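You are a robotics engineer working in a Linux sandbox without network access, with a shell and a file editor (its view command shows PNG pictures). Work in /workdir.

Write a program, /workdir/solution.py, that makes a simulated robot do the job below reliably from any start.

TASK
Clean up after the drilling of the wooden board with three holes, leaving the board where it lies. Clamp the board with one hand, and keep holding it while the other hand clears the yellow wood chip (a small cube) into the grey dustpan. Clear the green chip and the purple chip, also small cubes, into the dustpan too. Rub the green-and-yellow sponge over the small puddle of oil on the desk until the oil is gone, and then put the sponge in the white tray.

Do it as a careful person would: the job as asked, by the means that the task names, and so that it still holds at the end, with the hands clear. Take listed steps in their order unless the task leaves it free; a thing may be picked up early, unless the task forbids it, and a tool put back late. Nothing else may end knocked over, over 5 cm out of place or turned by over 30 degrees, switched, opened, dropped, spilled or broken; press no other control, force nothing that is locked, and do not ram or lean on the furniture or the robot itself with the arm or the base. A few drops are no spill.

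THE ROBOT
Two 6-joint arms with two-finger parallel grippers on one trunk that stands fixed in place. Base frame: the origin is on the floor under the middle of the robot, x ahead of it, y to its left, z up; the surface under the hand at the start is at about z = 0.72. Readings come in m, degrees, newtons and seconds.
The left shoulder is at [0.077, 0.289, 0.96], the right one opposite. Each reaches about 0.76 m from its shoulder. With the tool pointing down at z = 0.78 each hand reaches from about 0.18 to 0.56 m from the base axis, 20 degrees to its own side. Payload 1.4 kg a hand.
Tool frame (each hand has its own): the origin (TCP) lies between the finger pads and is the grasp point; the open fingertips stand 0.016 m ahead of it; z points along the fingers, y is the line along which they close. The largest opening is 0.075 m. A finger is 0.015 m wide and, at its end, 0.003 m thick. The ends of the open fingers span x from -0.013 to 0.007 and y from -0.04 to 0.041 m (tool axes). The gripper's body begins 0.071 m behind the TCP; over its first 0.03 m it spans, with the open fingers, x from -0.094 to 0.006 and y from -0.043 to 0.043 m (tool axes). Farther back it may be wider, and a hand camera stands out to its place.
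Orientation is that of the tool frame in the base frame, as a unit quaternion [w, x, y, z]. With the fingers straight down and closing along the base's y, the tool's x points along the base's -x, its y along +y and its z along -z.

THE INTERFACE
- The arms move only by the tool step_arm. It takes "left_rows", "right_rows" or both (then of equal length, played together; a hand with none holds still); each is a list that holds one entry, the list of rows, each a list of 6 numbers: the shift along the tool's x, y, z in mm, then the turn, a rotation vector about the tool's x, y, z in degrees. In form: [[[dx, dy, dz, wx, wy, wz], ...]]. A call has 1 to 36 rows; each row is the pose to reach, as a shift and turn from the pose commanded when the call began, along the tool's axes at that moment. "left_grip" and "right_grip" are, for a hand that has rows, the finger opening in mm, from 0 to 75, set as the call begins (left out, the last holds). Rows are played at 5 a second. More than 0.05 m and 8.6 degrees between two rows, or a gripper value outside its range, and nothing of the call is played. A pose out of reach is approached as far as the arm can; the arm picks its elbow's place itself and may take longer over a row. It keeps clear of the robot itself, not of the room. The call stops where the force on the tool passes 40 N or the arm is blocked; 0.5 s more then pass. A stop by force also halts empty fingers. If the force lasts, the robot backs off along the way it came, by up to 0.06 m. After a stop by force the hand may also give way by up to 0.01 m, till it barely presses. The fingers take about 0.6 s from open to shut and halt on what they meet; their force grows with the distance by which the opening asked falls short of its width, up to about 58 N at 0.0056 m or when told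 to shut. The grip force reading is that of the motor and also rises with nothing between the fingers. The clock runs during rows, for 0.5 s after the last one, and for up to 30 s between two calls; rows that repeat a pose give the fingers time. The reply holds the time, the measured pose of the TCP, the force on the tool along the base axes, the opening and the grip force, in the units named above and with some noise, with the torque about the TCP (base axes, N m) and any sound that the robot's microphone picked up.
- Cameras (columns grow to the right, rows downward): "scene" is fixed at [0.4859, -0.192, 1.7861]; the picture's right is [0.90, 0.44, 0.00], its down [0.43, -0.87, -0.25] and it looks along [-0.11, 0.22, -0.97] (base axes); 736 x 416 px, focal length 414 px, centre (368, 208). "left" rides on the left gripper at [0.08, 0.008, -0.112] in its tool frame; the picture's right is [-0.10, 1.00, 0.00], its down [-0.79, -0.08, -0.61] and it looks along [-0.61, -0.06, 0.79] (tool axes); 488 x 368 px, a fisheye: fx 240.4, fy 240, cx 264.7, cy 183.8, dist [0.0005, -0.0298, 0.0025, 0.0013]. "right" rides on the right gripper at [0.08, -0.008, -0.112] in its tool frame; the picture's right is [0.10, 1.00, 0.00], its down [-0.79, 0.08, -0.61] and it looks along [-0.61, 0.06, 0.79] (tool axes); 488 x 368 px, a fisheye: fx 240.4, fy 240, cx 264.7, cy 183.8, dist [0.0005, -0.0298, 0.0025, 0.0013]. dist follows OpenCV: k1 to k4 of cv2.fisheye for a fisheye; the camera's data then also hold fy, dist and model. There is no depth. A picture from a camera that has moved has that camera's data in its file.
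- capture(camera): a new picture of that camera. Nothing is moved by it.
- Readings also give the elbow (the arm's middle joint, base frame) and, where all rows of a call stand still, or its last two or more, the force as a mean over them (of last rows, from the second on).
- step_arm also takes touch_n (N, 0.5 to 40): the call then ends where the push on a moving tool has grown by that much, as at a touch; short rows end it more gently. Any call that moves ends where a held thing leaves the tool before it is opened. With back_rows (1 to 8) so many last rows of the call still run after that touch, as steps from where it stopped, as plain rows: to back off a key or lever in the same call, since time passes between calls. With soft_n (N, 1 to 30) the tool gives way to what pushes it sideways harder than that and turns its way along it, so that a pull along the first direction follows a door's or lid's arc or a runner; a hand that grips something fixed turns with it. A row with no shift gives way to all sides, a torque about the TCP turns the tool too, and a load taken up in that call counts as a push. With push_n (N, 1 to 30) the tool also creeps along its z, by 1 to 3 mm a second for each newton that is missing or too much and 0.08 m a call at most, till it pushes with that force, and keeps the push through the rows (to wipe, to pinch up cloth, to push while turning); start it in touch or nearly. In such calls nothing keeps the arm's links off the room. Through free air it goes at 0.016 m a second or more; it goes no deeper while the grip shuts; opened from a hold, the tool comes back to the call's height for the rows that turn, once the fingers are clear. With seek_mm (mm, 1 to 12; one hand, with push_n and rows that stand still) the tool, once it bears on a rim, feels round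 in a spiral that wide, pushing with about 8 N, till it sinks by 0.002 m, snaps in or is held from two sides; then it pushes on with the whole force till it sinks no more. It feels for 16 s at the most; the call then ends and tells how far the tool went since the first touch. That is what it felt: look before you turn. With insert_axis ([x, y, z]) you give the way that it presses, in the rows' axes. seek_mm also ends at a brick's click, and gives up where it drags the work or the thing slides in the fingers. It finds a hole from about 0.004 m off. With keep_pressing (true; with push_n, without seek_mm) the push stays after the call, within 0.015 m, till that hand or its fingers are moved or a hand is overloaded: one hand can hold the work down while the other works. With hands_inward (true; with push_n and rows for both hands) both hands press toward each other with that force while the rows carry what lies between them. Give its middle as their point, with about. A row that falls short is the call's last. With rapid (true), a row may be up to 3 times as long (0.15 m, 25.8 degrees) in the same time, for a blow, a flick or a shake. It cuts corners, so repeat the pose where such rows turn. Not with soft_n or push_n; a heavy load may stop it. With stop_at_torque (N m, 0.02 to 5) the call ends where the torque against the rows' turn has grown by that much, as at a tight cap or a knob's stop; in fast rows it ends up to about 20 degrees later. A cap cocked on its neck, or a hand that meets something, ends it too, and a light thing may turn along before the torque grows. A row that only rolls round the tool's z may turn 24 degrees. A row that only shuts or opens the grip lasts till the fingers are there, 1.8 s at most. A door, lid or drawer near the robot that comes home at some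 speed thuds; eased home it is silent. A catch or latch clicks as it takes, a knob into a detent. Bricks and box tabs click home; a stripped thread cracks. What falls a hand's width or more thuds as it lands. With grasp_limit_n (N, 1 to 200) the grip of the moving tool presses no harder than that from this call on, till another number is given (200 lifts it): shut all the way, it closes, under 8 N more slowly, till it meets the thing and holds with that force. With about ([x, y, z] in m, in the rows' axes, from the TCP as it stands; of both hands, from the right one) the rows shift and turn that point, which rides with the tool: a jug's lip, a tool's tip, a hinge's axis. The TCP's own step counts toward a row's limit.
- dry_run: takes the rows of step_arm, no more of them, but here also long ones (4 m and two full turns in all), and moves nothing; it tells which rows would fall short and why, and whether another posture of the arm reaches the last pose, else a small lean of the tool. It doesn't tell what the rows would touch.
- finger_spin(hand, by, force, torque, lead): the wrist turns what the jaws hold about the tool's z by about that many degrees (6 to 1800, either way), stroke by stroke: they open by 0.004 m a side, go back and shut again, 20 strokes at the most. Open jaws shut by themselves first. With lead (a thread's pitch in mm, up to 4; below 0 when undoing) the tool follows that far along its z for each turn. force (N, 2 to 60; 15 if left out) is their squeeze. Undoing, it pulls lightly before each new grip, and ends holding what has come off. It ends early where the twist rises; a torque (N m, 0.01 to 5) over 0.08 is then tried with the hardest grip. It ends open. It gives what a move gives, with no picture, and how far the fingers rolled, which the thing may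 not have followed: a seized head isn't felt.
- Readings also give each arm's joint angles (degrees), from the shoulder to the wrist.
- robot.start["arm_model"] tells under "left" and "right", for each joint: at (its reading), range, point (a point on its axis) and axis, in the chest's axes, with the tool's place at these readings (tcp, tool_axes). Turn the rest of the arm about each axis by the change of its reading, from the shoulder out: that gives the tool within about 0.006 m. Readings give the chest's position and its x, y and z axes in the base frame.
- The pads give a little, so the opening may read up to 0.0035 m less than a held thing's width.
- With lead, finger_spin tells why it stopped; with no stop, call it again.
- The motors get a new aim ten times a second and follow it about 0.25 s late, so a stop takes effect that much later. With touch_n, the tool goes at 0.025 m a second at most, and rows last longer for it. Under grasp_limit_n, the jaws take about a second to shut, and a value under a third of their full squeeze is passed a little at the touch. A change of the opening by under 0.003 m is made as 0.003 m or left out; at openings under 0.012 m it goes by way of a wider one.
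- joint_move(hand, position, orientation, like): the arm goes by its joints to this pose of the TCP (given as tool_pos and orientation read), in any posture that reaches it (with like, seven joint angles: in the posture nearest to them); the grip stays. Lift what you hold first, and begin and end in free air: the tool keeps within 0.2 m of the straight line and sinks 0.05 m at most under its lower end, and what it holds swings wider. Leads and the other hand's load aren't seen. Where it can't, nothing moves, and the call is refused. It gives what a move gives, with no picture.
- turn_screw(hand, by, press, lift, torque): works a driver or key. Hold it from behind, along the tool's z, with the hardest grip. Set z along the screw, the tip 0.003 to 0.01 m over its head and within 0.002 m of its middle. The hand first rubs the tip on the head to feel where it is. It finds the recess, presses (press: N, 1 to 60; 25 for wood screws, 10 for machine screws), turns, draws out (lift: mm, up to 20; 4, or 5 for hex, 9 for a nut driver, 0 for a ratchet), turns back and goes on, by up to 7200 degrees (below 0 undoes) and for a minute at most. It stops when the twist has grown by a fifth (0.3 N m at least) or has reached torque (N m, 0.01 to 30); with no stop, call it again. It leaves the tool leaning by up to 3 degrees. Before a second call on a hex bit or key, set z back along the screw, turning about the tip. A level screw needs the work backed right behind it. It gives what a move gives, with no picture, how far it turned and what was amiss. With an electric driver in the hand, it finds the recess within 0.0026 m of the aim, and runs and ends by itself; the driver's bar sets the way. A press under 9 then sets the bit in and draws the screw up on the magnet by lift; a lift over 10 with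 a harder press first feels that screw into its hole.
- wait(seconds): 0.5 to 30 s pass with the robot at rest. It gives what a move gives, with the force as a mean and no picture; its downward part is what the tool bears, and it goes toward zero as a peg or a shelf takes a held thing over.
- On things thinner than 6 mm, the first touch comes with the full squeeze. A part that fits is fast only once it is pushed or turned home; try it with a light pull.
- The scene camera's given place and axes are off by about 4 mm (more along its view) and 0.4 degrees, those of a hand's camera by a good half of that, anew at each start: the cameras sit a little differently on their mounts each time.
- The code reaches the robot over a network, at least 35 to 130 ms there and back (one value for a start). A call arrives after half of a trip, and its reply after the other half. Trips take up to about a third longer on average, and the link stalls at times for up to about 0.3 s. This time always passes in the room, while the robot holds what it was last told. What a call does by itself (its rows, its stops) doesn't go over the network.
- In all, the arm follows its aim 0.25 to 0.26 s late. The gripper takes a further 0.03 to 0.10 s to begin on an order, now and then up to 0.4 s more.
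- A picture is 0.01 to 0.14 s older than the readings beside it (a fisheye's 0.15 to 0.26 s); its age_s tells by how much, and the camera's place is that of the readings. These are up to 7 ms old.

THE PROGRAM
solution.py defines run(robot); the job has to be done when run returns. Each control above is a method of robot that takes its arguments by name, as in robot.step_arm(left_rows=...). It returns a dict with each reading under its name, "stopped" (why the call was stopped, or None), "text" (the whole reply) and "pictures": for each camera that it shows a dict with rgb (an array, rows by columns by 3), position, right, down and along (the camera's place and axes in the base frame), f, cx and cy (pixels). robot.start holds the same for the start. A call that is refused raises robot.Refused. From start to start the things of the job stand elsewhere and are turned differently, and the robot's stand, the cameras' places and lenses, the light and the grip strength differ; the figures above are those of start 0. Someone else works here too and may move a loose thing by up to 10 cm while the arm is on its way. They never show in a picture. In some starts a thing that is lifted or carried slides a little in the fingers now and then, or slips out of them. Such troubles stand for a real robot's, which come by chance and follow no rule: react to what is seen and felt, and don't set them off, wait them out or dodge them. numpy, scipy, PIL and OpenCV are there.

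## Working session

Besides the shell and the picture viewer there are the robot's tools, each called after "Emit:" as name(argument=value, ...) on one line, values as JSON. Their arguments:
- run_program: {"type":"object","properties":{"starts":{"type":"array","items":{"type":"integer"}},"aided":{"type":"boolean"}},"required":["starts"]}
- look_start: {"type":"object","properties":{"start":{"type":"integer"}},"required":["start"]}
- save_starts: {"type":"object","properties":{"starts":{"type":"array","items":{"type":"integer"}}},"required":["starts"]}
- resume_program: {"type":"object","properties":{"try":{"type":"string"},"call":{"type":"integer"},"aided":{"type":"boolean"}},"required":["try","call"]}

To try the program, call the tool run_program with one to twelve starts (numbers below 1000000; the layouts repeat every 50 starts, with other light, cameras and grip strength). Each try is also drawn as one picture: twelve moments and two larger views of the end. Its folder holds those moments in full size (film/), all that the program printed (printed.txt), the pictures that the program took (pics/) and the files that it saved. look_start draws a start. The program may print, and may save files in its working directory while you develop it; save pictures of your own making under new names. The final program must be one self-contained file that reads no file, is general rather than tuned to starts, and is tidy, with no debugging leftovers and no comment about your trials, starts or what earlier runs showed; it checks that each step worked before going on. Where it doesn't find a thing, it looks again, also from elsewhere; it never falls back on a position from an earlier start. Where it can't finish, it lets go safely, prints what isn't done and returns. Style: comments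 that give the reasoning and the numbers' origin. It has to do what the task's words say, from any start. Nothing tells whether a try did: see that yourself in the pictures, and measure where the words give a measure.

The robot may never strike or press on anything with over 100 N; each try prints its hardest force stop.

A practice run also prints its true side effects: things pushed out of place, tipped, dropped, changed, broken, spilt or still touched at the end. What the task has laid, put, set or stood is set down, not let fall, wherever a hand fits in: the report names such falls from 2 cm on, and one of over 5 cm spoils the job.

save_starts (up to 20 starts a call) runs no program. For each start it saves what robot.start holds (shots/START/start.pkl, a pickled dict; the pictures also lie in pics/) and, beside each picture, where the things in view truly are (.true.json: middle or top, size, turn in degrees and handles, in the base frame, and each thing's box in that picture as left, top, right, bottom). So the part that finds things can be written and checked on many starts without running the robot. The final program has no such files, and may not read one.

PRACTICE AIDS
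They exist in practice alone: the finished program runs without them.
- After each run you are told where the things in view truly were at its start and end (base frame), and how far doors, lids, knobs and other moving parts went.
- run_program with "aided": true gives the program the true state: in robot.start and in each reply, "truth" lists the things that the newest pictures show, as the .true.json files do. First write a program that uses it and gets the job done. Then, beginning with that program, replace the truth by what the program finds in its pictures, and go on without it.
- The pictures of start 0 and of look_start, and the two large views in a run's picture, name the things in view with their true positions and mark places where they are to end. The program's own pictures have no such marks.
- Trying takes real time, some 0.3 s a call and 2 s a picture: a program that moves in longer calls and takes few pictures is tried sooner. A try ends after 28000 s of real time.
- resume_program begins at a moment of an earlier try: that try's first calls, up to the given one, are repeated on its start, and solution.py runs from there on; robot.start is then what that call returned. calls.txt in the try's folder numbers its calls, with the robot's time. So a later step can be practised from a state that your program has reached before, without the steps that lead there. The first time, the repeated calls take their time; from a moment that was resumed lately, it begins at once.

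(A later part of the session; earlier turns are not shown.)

```bash
cd /workdir; cat src/d_plan.py
```

```text
# ---------------------------------------------------------------- keeping clear

# Each thing as upright boxes: middle x and y, size in x and y, height.
BOXES = {name: [(0, 0, CHIP, CHIP, CHIP)] for name in CHIPS}
BOXES["board"], BOXES["sponge"] = [(0, 0, *BOARD)], [(0, 0, *SPONGE)]
BOXES["tray"] = [box for s in (1, -1) for box in ((0.079 * s, 0, 0.011, 0.119, 0.032), (0, 0.056 * s, 0.169, 0.007, 0.032))]
BOXES["pan"] = [(-0.081, 0, 0.008, 0.245, 0.055), (-0.145, 0, 0.13, 0.035, 0.064)] + [
    (x, y, length, 0.006, top) for y in (-0.121, 0.121)
    for x, length, top in ((-0.04, 0.085, 0.052), (0.033, 0.066, 0.043), (0.099, 0.066, 0.022))]
# In the base frame (x, y, yaw, half sizes, top): the desk; the robot's plate, with the 15 mm that the robot
# keeps off it; its pole, the arms' feet, and a fence on either side, short of the room's wall.
FIXED = [(0, 0, 0, 9, 9, DESK), (0, 0, 0, 0.165, 0.45, 0.9), (0, 0, 0, 0.06, 0.08, 2.0)] + [
    box for s in (1, -1) for box in ((0.06, 0.3 * s, 0, 0.04, 0.04, 1.0), (0, 1.68 * s, 0, 9, 1, 9))]
GUARD = 0.012        # the robot itself halts an arm this near to the other one
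MARGIN = 0.025       # a hand is up to 20 mm from where it is read
# The room to keep over the desk's things on the way, and how steeply it is gained from a tighter end.
# A leaning hand's camera hangs low and may be tilted 12 mm lower still, so the wider one comes first.
WIDE, NARROW = (0.042, 0.6), (MARGIN, 0.1)


def boxes_of(things, leave_out=None):
    return [(*apply(placed(place), [x, y, 0])[:2], place[3], sx / 2, sy / 2, place[2] + height)
            for name, place in things.items() if name != leave_out for x, y, sx, sy, height in BOXES[name]]


def distances(balls, boxes):
    """How far each ball is from the nearest box."""
    x, y, z = (balls[..., i, None].astype(np.float32) for i in range(3))
    bx, by, yaw, half_x, half_y, top = np.array(boxes, np.float32).T
    x, y, c, s = x - bx, y - by, np.cos(yaw), np.sin(yaw)
    out = (np.abs(c * x + s * y) - half_x, np.abs(c * y - s * x) - half_y, z - top)
    return np.sqrt(sum(np.maximum(d, 0) ** 2 for d in out).min(-1)) - balls[..., 3]


def between(hand, a, b, step=0.025, turn_step=6.0):
    """Joint angles on the straight way from a to b, without a, at about such steps of the tool."""
    T = frames(hand, np.linspace(a, b, 9))[3]
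    length = np.linalg.norm(np.diff(T[:, :3, 3], axis=0), axis=1).max() * 8
    angle = np.degrees(np.linalg.norm(rotvec(np.swapaxes(T[:-1, :3, :3], 1, 2) @ T[1:, :3, :3]), axis=1)).max() * 8
    return np.linspace(a, b, int(max(length / step, angle / turn_step)) + 2)[1:]


def route(hand, start, goal, tool_balls, boxes, other, berth=NARROW):
    """Joint angles that lead from start to goal clear of the boxes and the other arm, or None."""
    rng = np.random.default_rng()
    margin, slope = np.transpose([berth, NARROW])

    def room(q):
        """To the desk with its things, and to the robot."""
        balls = arm_balls(hand, q, tool_balls)
        desk, robot = (distances(balls[:, :-len(LINKS[0])], part).min(1) for part in (boxes[:1] + boxes[len(FIXED):], FIXED[1:]))
        return np.c_[desk, np.minimum(robot, gaps(other[None], balls)[0] - GUARD)]

    ends = np.array([start, goal])
    end_poses, end_room, end_slack = frames(hand, ends)[3], room(ends), min(0, slack(ends).min())

    def clear(a, b):
        q = between(hand, a, b, 0.015, 5.0)
        away = np.linalg.norm(frames(hand, q)[3][:, None, :3, 3] - end_poses[:, :3, 3], axis=-1)
        wanted = np.minimum(margin, (end_room - 0.003 + slope * away[..., None]).min(1))
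        return slack(b) >= end_slack and np.all(room(q) > wanted)

    def shortened(path):
        for _ in range(40 if len(path) > 2 else 0):
            i, j = np.sort(rng.choice(len(path) - 1, 2, replace=False))
            a, b = (path[k] + rng.random() * (path[k + 1] - path[k]) for k in (i, j))
            if clear(a, b):
                path = path[:i + 1] + [a, b] + path[j + 1:]
        return pruned(path)

    def pruned(path):
        if len(path) == 1:
            return path
        reached = next((j for j in range(len(path) - 1, 1, -1) if clear(path[0], path[j])), 1)
        return path[:1] + pruned(path[reached:])

    # As low as will do, since what slips from the fingers then has less far to fall.
    for lift in (0, 0.02, 0.04, 0.07, 0.11, 0.16):
        path = [start, *joints(hand, shifted(end_poses, lift * UP)), goal]
        if all(clear(a, b) for a, b in zip(path, path[1:])):
            return pruned(path)

    # Otherwise two random trees grow towards each other (RRT-Connect), ever wider round the straight way.
    trees = [([start], [0]), ([goal], [0])]
    weights = np.array([3, 3, 2, 1.5, 1.2, 0.7])                 # about how far each joint moves the hand

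    def grow(tree, target, steps):
        nodes, parents = tree
        i = int(np.linalg.norm((np.array(nodes) - target) * weights, axis=1).argmin())
        for _ in range(steps):
            far = np.linalg.norm((target - nodes[i]) * weights)
            q = nodes[i] + (target - nodes[i]) * min(1, 0.4 / max(far, 1e-9))
            if not clear(nodes[i], q):
                return False
            nodes.append(q)
            parents.append(i)
            i = len(nodes) - 1
            if far <= 0.4:
                return True
        return False

    def branch(tree):
        nodes, parents = tree
        chain = [len(nodes) - 1]
        while chain[-1]:
            chain.append(parents[chain[-1]])
        return [nodes[i] for i in chain]

    for k in range(1200):
        near, far = trees[k % 2], trees[1 - k % 2]
        size = len(near[0])
        target = start + rng.random() * (goal - start) + rng.normal(size=6) * min(0.25 + k / 300, 1.0)
        grow(near, np.clip(target, *LIMIT), 2)
        if len(near[0]) > size and grow(far, near[0][-1], 30):
            return shortened(branch(trees[0])[::-1] + branch(trees[1])[1:])
    return None


# ---------------------------------------------------------------- choosing how to take and put
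# Every way of doing a thing gets a cost that stands for its risk: 0 is easy, 1 is worth a detour.

# way leads from T up to the hover; the fingers come with the one opening and close to shut.
Stance = collections.namedtuple("Stance", "cost T way opening balls shut", defaults=[None] * 4 + [0.0])
ACROSS, BY_CORNER = 0.044, 0.02               # the openings at which the sponge is held with 6 to 9 N
HOVER = 0.05
EYE = np.array([0.08, 0, -0.112])             # the camera's place in the tool's frame


def short_of(value, wanted):
    return np.maximum(1 - value / wanted, 0) ** 2


def strain(q):
    """The cost of leaving the joints less than 12 degrees, or the arm less than 30 mm, for corrections."""
    return 2 * short_of(slack(q), 12) + 3 * short_of(spare(q), 0.03)


def stances(hand, T, cost, opening, boxes, ways, load=None, tip_boxes=None, most=500):
    """The tool poses T that the hand can take and back away from by one of the ways, cheapest first."""
    T, cost = np.concatenate([T] * len(ways)), np.concatenate([cost + 0.1 * i for i in range(len(ways))])
    way = np.concatenate([np.broadcast_to(way, (len(T) // len(ways), 3)) for way in ways])
    q = joints(hand, np.stack([T, shifted(T, way)], 1))
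    cost = cost + strain(q).max(1)
    order = np.flatnonzero(slack(q).min(1) > 0)
    order = order[np.argsort(cost[order])]
    tool_balls = hand_balls(hand, opening)
    fingers = 2 * len(FINGER)
    found = []
    for chunk in np.array_split(order, len(order) // 200 + 1):
        if len(chunk) == 0 or len(found) >= most and sorted(s.cost for s in found)[most - 1] < cost[chunk[0]]:
            break
        balls = arm_balls(hand, q[chunk], tool_balls)
        room = distances(balls[:, 0, :-len(LINKS[0])], boxes)
        if tip_boxes is not None:
            room[:, :fingers] = distances(balls[:, 0, :fingers], tip_boxes)
        # A hand steered by its camera is right to 5 mm at the fingertips and to 4 degrees.
        wanted = 0.005 + 0.07 * np.linalg.norm(balls[:, 0, :room.shape[1], :3] - T[chunk, None, :3, 3], axis=-1)
        sure = (room / wanted).min(1)
        high = distances(balls[:, 1, :-len(LINKS[0])], boxes).min(1)
        total = cost[chunk] + 3 * short_of(high, MARGIN)
        if load is None:
            eye = carried(shifted(T[chunk], way[chunk] / 2), np.r_[EYE, 0][None])
            sight = eye + (carried(T[chunk], np.array([[0, 0, 0.01, 0]])) - eye) * np.linspace(0.2, 0.8, 7)[:, None]
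            total += 4 * short_of(distances(sight, (tip_boxes or boxes)[1:]).min(1), 0.018)      # something may hide the thing
        else:
            sure = np.minimum(sure, distances(carried(T[chunk], load), boxes[1:]).min(1) / 0.012)
        total += 5 * short_of(sure, 1.3)
        found += [Stance(total[k], T[i], way[i], opening, balls[k].reshape(-1, 4))
                  for k, i in enumerate(chunk) if sure[k] > 0.15 and high[k] > 0.008]
    return sorted(found, key=lambda s: s.cost)[:most]


def crowding(gap):
    """The cost of two arms this near to each other; each is steered some mm off its plan."""
    return np.where(gap > GUARD + 0.005, 6 * short_of(gap - GUARD, 0.05), np.inf)


def sponge_grasps(hand, place, boxes):
    """Across its width, with the tips 11 mm over the desk for the wiping. Lying crosswise far off, it can
    only be taken by a corner, to be laid down nearer; dragged by its top, it would roll over."""
    face, lean = grid((0, 180), range(0, 51, 5))
    R = tool_rot(np.degrees(place[3]) + face, lean)
    T = pose(place[:3] + 0.019 * UP - R @ [-0.003, 0, 0.01], R)
    across = stances(hand, T, ((lean - 20) / 40) ** 2, 0.075, boxes, [HOVER * UP])
    x, y, lean = grid((1, -1), (1, -1), range(20, 51, 5))
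    R = tool_rot(np.degrees(place[3] + np.arctan2(-y, -x)), lean)
    T = pose(apply(placed(place), np.c_[0.028 * x, 0.013 * y, 0 * x + 0.007]) - R @ [0.006, 0, 0.016], R)    # 24 mm in
    by_corner = stances(hand, T, 4 + ((lean - 35) / 30) ** 2, 0.075, boxes, [HOVER * UP])
    return [s._replace(shut=ACROSS) for s in across] + [s._replace(shut=BY_CORNER) for s in by_corner]


def grasps(hand, name, place, boxes, most=500):
    """Ways to take a chip or the sponge."""
    if name == "sponge":
        return sponge_grasps(hand, place, boxes)
    # Best square on, with the tips 9 mm past the middle; askew, canted or short where nothing else goes.
    # At 15 degrees askew the chip turns square, at 45 it is held by two edges; in between it may spring out.
    faces, skews = range(0, 360, 90), (-15, -8, 0, 8, 15)
    options = [grid(faces, skews, range(-30, 66, 5), (-10, 0, 10), (0, 0.005, 0.01, 0.015)),
               grid(faces, [45], range(-30, 66, 5), (-10, 0, 10), (0, 0.005))]
    if place[2] == DESK:                      # enough to slide it; a wide cant lifts the camera, so the hand can lie flatter
        options.append(grid(faces, skews, range(45, 66, 5), range(-30, 31, 10), [0.02]))
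    face, skew, lean, cant, short = np.hstack(options)
    R = tool_rot(np.degrees(place[3]) + face + skew, lean, cant)
    height = CHIP / 2 + np.maximum(np.abs(cant) - 10, 0) / 5000                # the lower finger has to clear the desk
    T = pose(place[:3] + height[:, None] * UP - R @ [-0.003, 0, 0.007] - R[:, :, 2] * short[:, None], R)
    cost = np.minimum((skew / 15) ** 2, 3) + (cant / 10) ** 2 + (short / 0.008) ** 2 + ((lean - 20) / 50) ** 2
    return stances(hand, T, cost, 0.06, boxes, [HOVER * UP, -HOVER * 1.2 * R[:, :, 2]], most=most)


def slide(hand, place, stance, boxes):
    """The shift by which to draw a chip nearer along the desk, if the stance gets only its near half; else None."""
    if place[2] != DESK or apply(inv(stance.T), place[:3] + CHIP / 2 * UP)[2] < 0.016:
        return None
    towards = (foot(hand) - place[:3]) * [1, 1, 0]
    angle, length = grid(np.radians([0, -20, 20, -40, 40]), (0.06, 0.04, 0.025))
    shifts = turn(2, angle) @ towards * length[:, None] / np.linalg.norm(towards)
    balls = np.vstack([carried(stance.T, hand_balls(hand, stance.opening)), load_balls("chip", placed(place))])
    room = distances(balls + np.pad(np.linspace(shifts / 4, shifts, 4), ((0, 0), (0, 0), (0, 1)))[:, :, None], boxes[1:]).min((0, 2))
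    best = (short_of(room, 0.03) - 10 * length * np.cos(angle)).argmin()
    return shifts[best] + 0.003 * UP if room[best] > 0.005 else None


def pinches():
    """Where the board can be pinched without being turned by it: the middle, the direction of closing
    (in the board's frame), the width there and a cost. A finger is 24 mm wide at the board's top,
    so it bears 12.6 mm from the middle of the round hole."""
    found = [((x, y), (1, 0), 0.015, 0.0) for x in (-0.0245, 0.0245) for y in (0.045, 0.054, 0.063)]   # the long hole's sides
    found += [((0, 0.093), (0, 1), 0.014, 0.5), ((0, 0.0103), (0, 1), 0.0234, 1.5)]                    # its ends
    found += [((x, ROUND_HOLE), (1, 0), 0.0194, 1.0) for x in (-0.0223, 0.0223)]                      # the round hole's sides
    found += [((0, y), (1, 0), BOARD[0], 0.5) for y in (-0.085, -0.06, -0.03, 0, 0.03, 0.06, 0.085)]   # right across
    return found


def low_view(R):
    """The cost of a camera so low that it sees the board's holes edge-on."""
    return 4 * short_of(R[:, 2] @ EYE + HOVER / 2, 0.08)


def clamps(hand, place, boxes, other_boxes):
    """Ways to pinch the board, with the fingertips 11 mm below its top."""
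    found = []
    for middle, way, width, cost in pinches():
        face, lean = grid((-90, 90), np.arange(0, 56, 5))
        R = tool_rot(np.degrees(place[3] + np.arctan2(way[1], way[0])) + face, lean)
        tip = np.array([[0.006, 0, 0.016], [-0.008, 0, 0.016], [0.006, 0, 0.004], [-0.02, 0, 0.004]]) @ np.swapaxes(R, 1, 2)
        T = pose(apply(placed(place), [*middle, BOARD[2] - 0.011]) - np.c_[tip.mean(1)[:, :2], tip[..., 2].min(1)], R)
        opening = min(width + 0.021, 0.075)   # this puts the inner finger near the middle of its hole
        for stance in stances(hand, T, cost + ((lean - 25) / 50) ** 2 + low_view(R), opening, boxes, [HOVER * UP], tip_boxes=other_boxes):
            found.append(stance._replace(balls=arm_balls(hand, joints(hand, stance.T), hand_balls(hand, width)), shut=width))
    return sorted(found, key=lambda s: s.cost)


def presses(hand, place, boxes, other_boxes):
    """Ways to clamp the board to the desk with shut fingers, at points that have 8 mm or more
    of wood all round. The fingertips halt 5 mm over them."""
    points = np.array([(s * x, y, BOARD[2] + 0.005) for s in (1, -1) for x, y in ((0.0235, -0.0915), (0.0235, 0.0915), (0.019, 0.01))])
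    index, heading, lean, roll = grid(range(len(points)), range(0, 360, 20), (20, 35, 50, 65), range(-90, 91, 45))
    R = tool_rot(heading, lean) @ turn(2, np.radians(roll))
    tips = grid((0.006, -0.008), (-0.003, 0.003), [0.016]).T @ np.swapaxes(R, 1, 2)
    T = pose(apply(placed(place), points[index.astype(int)]) - tips[np.arange(len(R)), tips[..., 2].argmin(1)], R)
    cost = ((lean - 20) / 50) ** 2 + (roll / 120) ** 2 + low_view(R)
    found = stances(hand, T, cost, 0.0, boxes, [HOVER * UP], tip_boxes=other_boxes)
    return [stance._replace(balls=stance.balls[:len(stance.balls) // 2]) for stance in found]     # without the hover's


def hold_of(name, place, T):
    """A thing's pose in the tool's frame once the fingers, closing at T, have squared it to themselves."""
    hold = inv(T) @ placed(place)
    if name == "sponge":
        return hold
    up, middle = hold[:3, 2] * [1, 0, 1], apply(hold, [0, 0, CHIP / 2]) * [1, 0, 1]
    R = turn(1, np.arctan2(up[0], up[2]))
    return pose(middle - R[:, 2] * CHIP / 2, R)


def load_balls(name, hold):
    """A held thing as balls in the tool's frame."""
    if name == "sponge":
        balls = [[x, y, 0.016, 0.019] for x in (-0.03, 0, 0.03) for y in (-0.015, 0.015)]
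    else:
        balls = [[0, 0, CHIP / 2, 0.022]]
    return carried(hold, np.array(balls))


def placings(hand, name, hold, spots, boxes):
    """Ways to set the held thing down. A spot is x, y, height, yaw, cost. The thing may be tipped
    about the line of closing: it then touches with an edge and settles by a few mm."""
    sponge = name == "sponge"
    index, tip = grid(range(len(spots)), (0, -8, 8, -15, 15) if sponge else (0, -10, 10, -20, 20, -30, 30))
    spots = spots[index.astype(int)]
    R = turn(2, spots[:, 3]) @ hold[:3, :3].T @ turn(1, np.radians(tip))
    body = apply(hold, corners(*SPONGE[:2], 0, SPONGE[2]) if sponge else HULL[name]) @ np.swapaxes(R, 1, 2)
    T = pose(spots[:, :3] - np.c_[body.mean(1)[:, :2], body[..., 2].min(1)], R)
    steep = np.maximum(np.degrees(np.arccos(-R[:, 2, 2].clip(-1, 1))) - 30, 0)     # then the camera is too low to see well
    cost = spots[:, 4] + (tip / (12 if sponge else 25)) ** 2 + (steep / 20) ** 2
    # From 70 mm up the load clears the pan's walls.
    return stances(hand, T, cost, 0.075 if sponge else 0.05, boxes, [0.07 * UP], load_balls(name, hold), most=300)


YAWS = np.radians(range(0, 360, 15))


def pan_spots(place):
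    """Well inside the pan, 35 mm or more from where its flat floor ends."""
    x, y, yaw = grid(np.linspace(-0.035, 0.035, 5), np.linspace(-0.066, 0.066, 7), YAWS)
    return np.c_[apply(placed(place), np.c_[x, y, 0 * x + PAN_FLOOR]), yaw, 0.4 * (x / 0.035) ** 2 + 0.2 * (y / 0.066) ** 2]


def tray_spots(place):
    x, yaw = grid((0, -0.01, 0.01), np.radians([0, 180, -8, 8, 172, 188]))
    return np.c_[apply(placed(place), np.c_[x, 0 * x, 0 * x + TRAY_FLOOR]), place[3] + yaw, np.abs(x) * 20 + np.abs(np.sin(yaw)) * 3]


def desk_spots(name, scene, things, puddle):
    """Places with bare, dry desk all round them: x, y and a cost for too little of it."""
    xy = grid(np.arange(0.3, 0.62, 0.03), np.arange(-0.3, 0.31, 0.03)).T
    free = cv2.distanceTransform((scene.bare(things) & scene.wood()).astype(np.uint8), cv2.DIST_L2, 3)
    room = sample(free, scene.project(np.c_[xy, np.full(len(xy), DESK)])) * (scene.T[2, 3] - DESK) / scene.f[0]
    if puddle is not None:
        room = np.minimum(room, np.linalg.norm(xy - puddle, axis=1) - 0.03)
    room -= np.linalg.norm(HULL[name][:, :2], axis=1).max()
    return np.c_[xy, 4 * short_of(room, 0.035)][room > 0]


def strokes(yaw, balls, boxes, aside=(0, 0)):
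    """The shifts that rub a sponge over the desk: four rounds that close in from 21 by 32 mm off their
    middle. They are cut short where the balls would come within 10 mm of something."""
    angle = np.arange(1, 49) * np.pi / 6
    rise = np.minimum(angle / 2, 1)[:, None]
    size = np.minimum(1, 1.5 - angle / 24)
    wanted = rise * (np.c_[0.021 * size * np.sin(angle), 0.032 * size * np.cos(angle), 0 * angle] @ turn(2, yaw).T + [*aside, 0])
    shares = np.linspace(1, 0, 11)
    moved = balls + np.pad(shares[:, None, None] * wanted, ((0, 0), (0, 0), (0, 1)))[:, :, None]
    fits = distances(moved, boxes[1:]).min(-1) > 0.01
    fits[-1] = True
    return wanted * shares[fits.argmax(0), None]


def wipe_spots(middle, boxes):
    """The sponge on the oil, turned any way; cheaper where the strokes have more room."""
    spots = []
    for yaw in YAWS:
        balls = load_balls("sponge", placed([*middle, DESK, yaw]))
        there, anywhere = (np.linalg.norm(strokes(yaw, balls, b), axis=1).sum() for b in (boxes, FIXED))
        spots.append([*middle, DESK, yaw, 10 * (1 - there / anywhere)])
    return np.array(spots)


def alike(options, T):
    """Which of the stances lie within 15 mm and 12 degrees of T."""
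    poses = np.array([option.T for option in options])
    cosine = ((poses[:, :3, :3] * T[:3, :3]).sum((1, 2)) - 1) / 2
    return (np.linalg.norm(poses[:, :3, 3] - T[:3, 3], axis=1) < 0.015) & (cosine > np.cos(np.radians(12)))


def bulk(options):
    return np.array([option.balls for option in options])


def hover_of(stance):
    return shifted(stance.T, stance.way)
```

```bash
cd /workdir; cat src/e_act.py src/z_dev.py
```

```text
# ---------------------------------------------------------------- moving an arm

class Setback(Exception):
    """A step didn't work out; the text tells how."""


class Arm:
    def __init__(self, robot, hand):
        self.robot, self.hand = robot, hand
        self.read(robot.start)
        self.lead = np.zeros(6)               # by how much the joints' commands are ahead of their readings
        self.mount = inv(self.at) @ camera_pose(robot.start["pictures"][hand])
        self.load, self.hold = None, None     # the thing in the fingers, and its pose in the tool's frame
        self.clamp, self.seat = None, None    # the stance in which it holds the board, and the reading there
        self.spread = self.opening            # the opening with which it came to the last thing
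        self.sighting = None                  # of its last look: the thing's place, and the hand's shift and swing
        self.hover = None                     # where to back away to, while the hand is down at a thing
        self.trail = []                       # the poses by which it has come here

    def read(self, reply):
        w, x, y, z = reply[self.hand + "_orientation"]
        self.at = pose(reply[self.hand + "_tool_pos"], Rotation.from_quat([x, y, z, w]).as_matrix())
        self.opening, self.squeeze = reply[self.hand + "_opening"], reply[self.hand + "_finger_force"]

    def holds(self):
        """Whether the fingers still have what they took. The sponge pushes back with about 6 N;
        a chip is 30 to 42 mm across, and the board 14 mm at its thinnest."""
        if self.load == "sponge":
            return self.squeeze > 2
        if self.clamp and not self.clamp.shut:                   # pressing, they would sink if the board got away
            return apart(self.at, self.seat)[0] < 0.006
        return (0.02 < self.opening < 0.046 if self.load else self.opening > 0.008) and self.squeeze > 3

    def tool_balls(self, opening=0.0):
        balls = hand_balls(self.hand, max(opening, self.opening))
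        return np.vstack([balls, load_balls(self.load, self.hold)]) if self.load else balls

    def balls(self):
        return arm_balls(self.hand, joints(self.hand, self.at), self.tool_balls())

    def step(self, rows, opening=None, **options):
        """One call of step_arm. Tells why the robot stopped, if it did."""
        if opening is not None:
            options[self.hand + "_grip"] = opening * 1000
        reply = self.robot.step_arm(**{self.hand + "_rows": [np.round(rows, 3).tolist()]}, **options)
        self.read(reply)
        if reply["stopped"]:
            self.lead = np.zeros(6)
        return reply["stopped"]

    def run_through(self, aims, opening=None):
        """Commands these poses, the first of which is the present command."""
        steps = inv(aims[0]) @ aims[1:]
        return self.step(np.c_[steps[:, :3, 3] * 1000, np.degrees(rotvec(steps[:, :3, :3]))], opening)

    def play(self, poses, opening, gain):
        """Takes the reading through the poses. Each joint is commanded ahead by its friction; that lead
        changes sides within 0.2 degrees of turning back, and the gain is the share of that change which is made."""
        q = joints(self.hand, np.array([self.at, *poses]))
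        ahead = self.lead
        aims = [frames(self.hand, q[0] + ahead)[3]]
        for T, before, now in zip(poses, q, q[1:]):
            lag = friction(self.hand, T)
            self.lead = np.clip(self.lead + lag * np.degrees(now - before) / 0.1, -lag, lag)
            aims += line(aims[-1], frames(self.hand, now + ahead + gain * (self.lead - ahead))[3], 0.048, 8.4)    # a row's limits
        aims = np.array(aims + aims[-1:])     # the last one twice, to be at rest for a picture
        for i in range(0, len(aims) - 1, 24):                    # 24 rows turn by less than half a turn
            stopped = self.run_through(aims[i:i + 25], opening)
            if stopped or apart(aims[i:i + 25][-1], self.at)[0] > 0.04:
                return stopped or "it fell short"
        return None

    def follow(self, poses, opening=None, gain=1.0):
        for _ in range(5):
            stopped = self.play(poses, opening, gain)
            if self.load and not self.holds():
                raise Setback(f"the {self.hand} hand has lost the {self.load}")
            if not stopped:
                return
            if "left the tool" not in stopped:                   # the soft sponge sets that stop off while it is held
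                break
            nearest = np.argmin([apart(T, self.at)[0] for T in poses])
            poses = poses[min(nearest + 1, len(poses) - 1):]
        raise Setback(f"the {self.hand} arm was stopped: {stopped}")

    def settle(self, T, within=0.002):
        """Goes straight to T, and takes up what is left if that is more than wanted. The gain falls,
        since too little lead is made good by the next step, whereas too much swings to and fro."""
        for leeway, gain in zip(np.maximum(within, (0.002, 0.003, 0.004, 0.005)), (1, 0.85, 0.7, 0.7)):
            distance, angle = apart(self.at, T)
            if distance > leeway or angle > 500 * leeway:
                self.follow(line(self.at, T, 0.012), gain=gain)

    def press(self, rows):
        """Sinks by up to 3 mm a row till the load bears. Unlike a stop at a touch, this isn't fooled by friction."""
        self.step(np.zeros((rows, 6)), push_n=2, insert_axis=(-self.at[2, :3]).tolist())

    def bear_down(self, force):
        """Presses straight down until the next move. A command that just lies deeper won't do for that:
        the wrist is eight times as soft as the arm, and the hand would skid sideways."""
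        q = joints(self.hand, self.at)
        aims = q + self.lead + np.linspace(0, 1, 8)[[*range(8), 7, 7], None] * push_lead(self.hand, q, force)
        if not self.run_through(frames(self.hand, aims)[3]):
            self.lead = aims[-1] - joints(self.hand, self.at)

    def grip(self, opening, force=200):
        self.step(np.zeros((1, 6)), opening, grasp_limit_n=force)

    def back_away(self):
        if self.hover is not None:
            hover, self.hover = self.hover, None
            self.settle(hover, 0.012)

    def view(self):
        picture = self.robot.capture(camera=self.hand)["pictures"][self.hand]
        load = carried(self.at, load_balls(self.load, self.hold)) if self.load else ()
        return View(picture, load, mount=self.mount, opening=self.opening)


# ---- DEV ONLY: logging wrappers
import time as _time
_LOG = open("log.txt", "w", buffering=1)
_print = print


def note(*a):
    _print(*a, file=_LOG)


def print(*a):
    _print(*a)
    note("##", *a)


def _pl(p):
    return "(%.3f %.3f %.3f %.0f)" % (*p[:3], np.degrees(p[3]))


def _desc(T):
    R = T[:3, :3]; y = R[:, 1]; h = np.degrees(np.arctan2(-y[0], y[1])); M = turn(2, -np.radians(h)) @ R
    return "%s h%+.0f l%.0f c%.0f" % (T[:3, 3].round(3), h, np.degrees(np.arctan2(M[0, 2], -M[2, 2])), np.degrees(np.arcsin(y[2])))


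class _Robot:
    def __init__(self, robot):
        self.r, self.start, self.Refused, self.n, self.last = robot, robot.start, robot.Refused, 0, robot.start

    def __getattr__(self, name):
        def call(**k):
            self.n += 1
            out = getattr(self.r, name)(**k)
            if name != "capture":
                self.last = out
            else:
                note(f"  [{self.n}] capture {k['camera']}")
            return out
        return call


def _wrap(cls, name, after=None, before=None):
    f = getattr(cls, name)

    def g(self, *a, **k):
        if before:
            before(self, *a, **k)
        t = _time.process_time()
        out = f(self, *a, **k)
        self._dt = _time.process_time() - t
        if after:
            after(self, out, *a, **k)
        return out
    setattr(cls, name, g)


def _line(arm, n, e, out, o=()):
    r, h = arm.robot.last, arm.hand
    note(f"  [{arm.robot.n}] {r['clock']:.1f} {h[0]} n{n} at {np.round(arm.at[:3, 3], 3)} {e} "
         f"F {np.round(r[h + '_wrist_force'], 0)} o {arm.opening * 1000:.1f} g {arm.squeeze} {[k for k in o if k != 'insert_axis'] or ''} {(out or '')[:60]}")
    if "out of reach" in r["text"] or out and "left the tool" not in out:
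        note("TEXT", " | ".join(l for l in r["text"].split("\n") if "reach" in l or "stop" in l or h + "_joint" in l or "sound" in l)[:400])
    for l in r["text"].split("\n"):
        if "sound" in l or "heard" in l:
            note("SOUND", l)


def _play(arm, out, poses, opening, gain):
    _line(arm, len(poses), f"e {((arm.at - poses[-1])[:3, 3] * 1000).round(1)} {apart(arm.at, poses[-1])[1]:.1f}", out)


def _step(arm, out, rows, opening=None, **o):
    if o:
        _line(arm, len(rows), "", out, o)


def _find(view, out, name, things, expected=None, least=0):
    if view.tool is not None:
        if out is None:
            note("sight", name, "NONE", getattr(view, "_share", None))
        elif expected is not None:
            d = out[0] - expected; per = SYMMETRY[name]
            note("sight", name, (d[:3] * 1000).round(1), "%.1f" % ((np.degrees(d[3]) + per / 2) % per - per / 2), "dz %.1f" % ((out[1] @ inv(view.T) @ view.tool - view.tool)[2, 3] * 1000),
                 "tilt", np.degrees(rotvec(out[1][:3, :3] @ view.T[:3, :3].T)).round(1)[:2], "share %.2f" % view._share)


_wrap(Arm, "play", _play)
_wrap(Arm, "step", _step)
_wrap(Arm, "bear_down", lambda arm, out, f: _line(arm, 0, "BEAR lead %s" % np.degrees(arm.lead).round(1), None))
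_wrap(Job, "draw_near", None, lambda j, arm, name, st, shift: note("draw", name, shift.round(3)))
_wrap(View, "fit", lambda v, out, *a: setattr(v, "_share", out[0]))
_wrap(View, "find", _find)
_wrap(Job, "survey", lambda j, out: note("survey", " ".join(k[:3] + _pl(v) for k, v in j.things.items()), "unseen", set(THINGS) - set(out), "oil", j.puddle, "clutter", len(j.clutter)))
_wrap(Job, "plan", lambda j, out, arm, name, *a: note("plan", arm.hand, name, "%.1f" % out[0], "%.1fs" % j._dt, out[1] and ("pick %.1f %s" % (out[1].cost, _desc(out[1].T))),
      out[2] and "partner %.1f %s gap %.0f" % (out[2].cost, _desc(out[2].T), 1000 * gaps(out[1].balls[None], out[2].balls[None])[0, 0])))
_route = route


def route(*a):
    t = _time.process_time()
    out = _route(*a)
    if len(a) == 7 and (out is None or _time.process_time() - t > 1):
        note("route", a[0], a[6], out and len(out), "%.1fs" % (_time.process_time() - t))
    return out


_wrap(Job, "approach", lambda j, out, arm, name, st: note("arrived", name))
_wrap(Job, "put", None, lambda j, arm, spots: note("put", arm.hand, arm.load))
_wrap(Job, "oil_left", lambda j, out, *a: note("oil", len(out[0]), "area %.0f" % (out[1] * 1e6), len(out[0]) and ((out[0].min(0) - j.puddle).round(3), (out[0].max(0) - j.puddle).round(3))))


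def run(robot):
    Job(_Robot(robot)).run()
```

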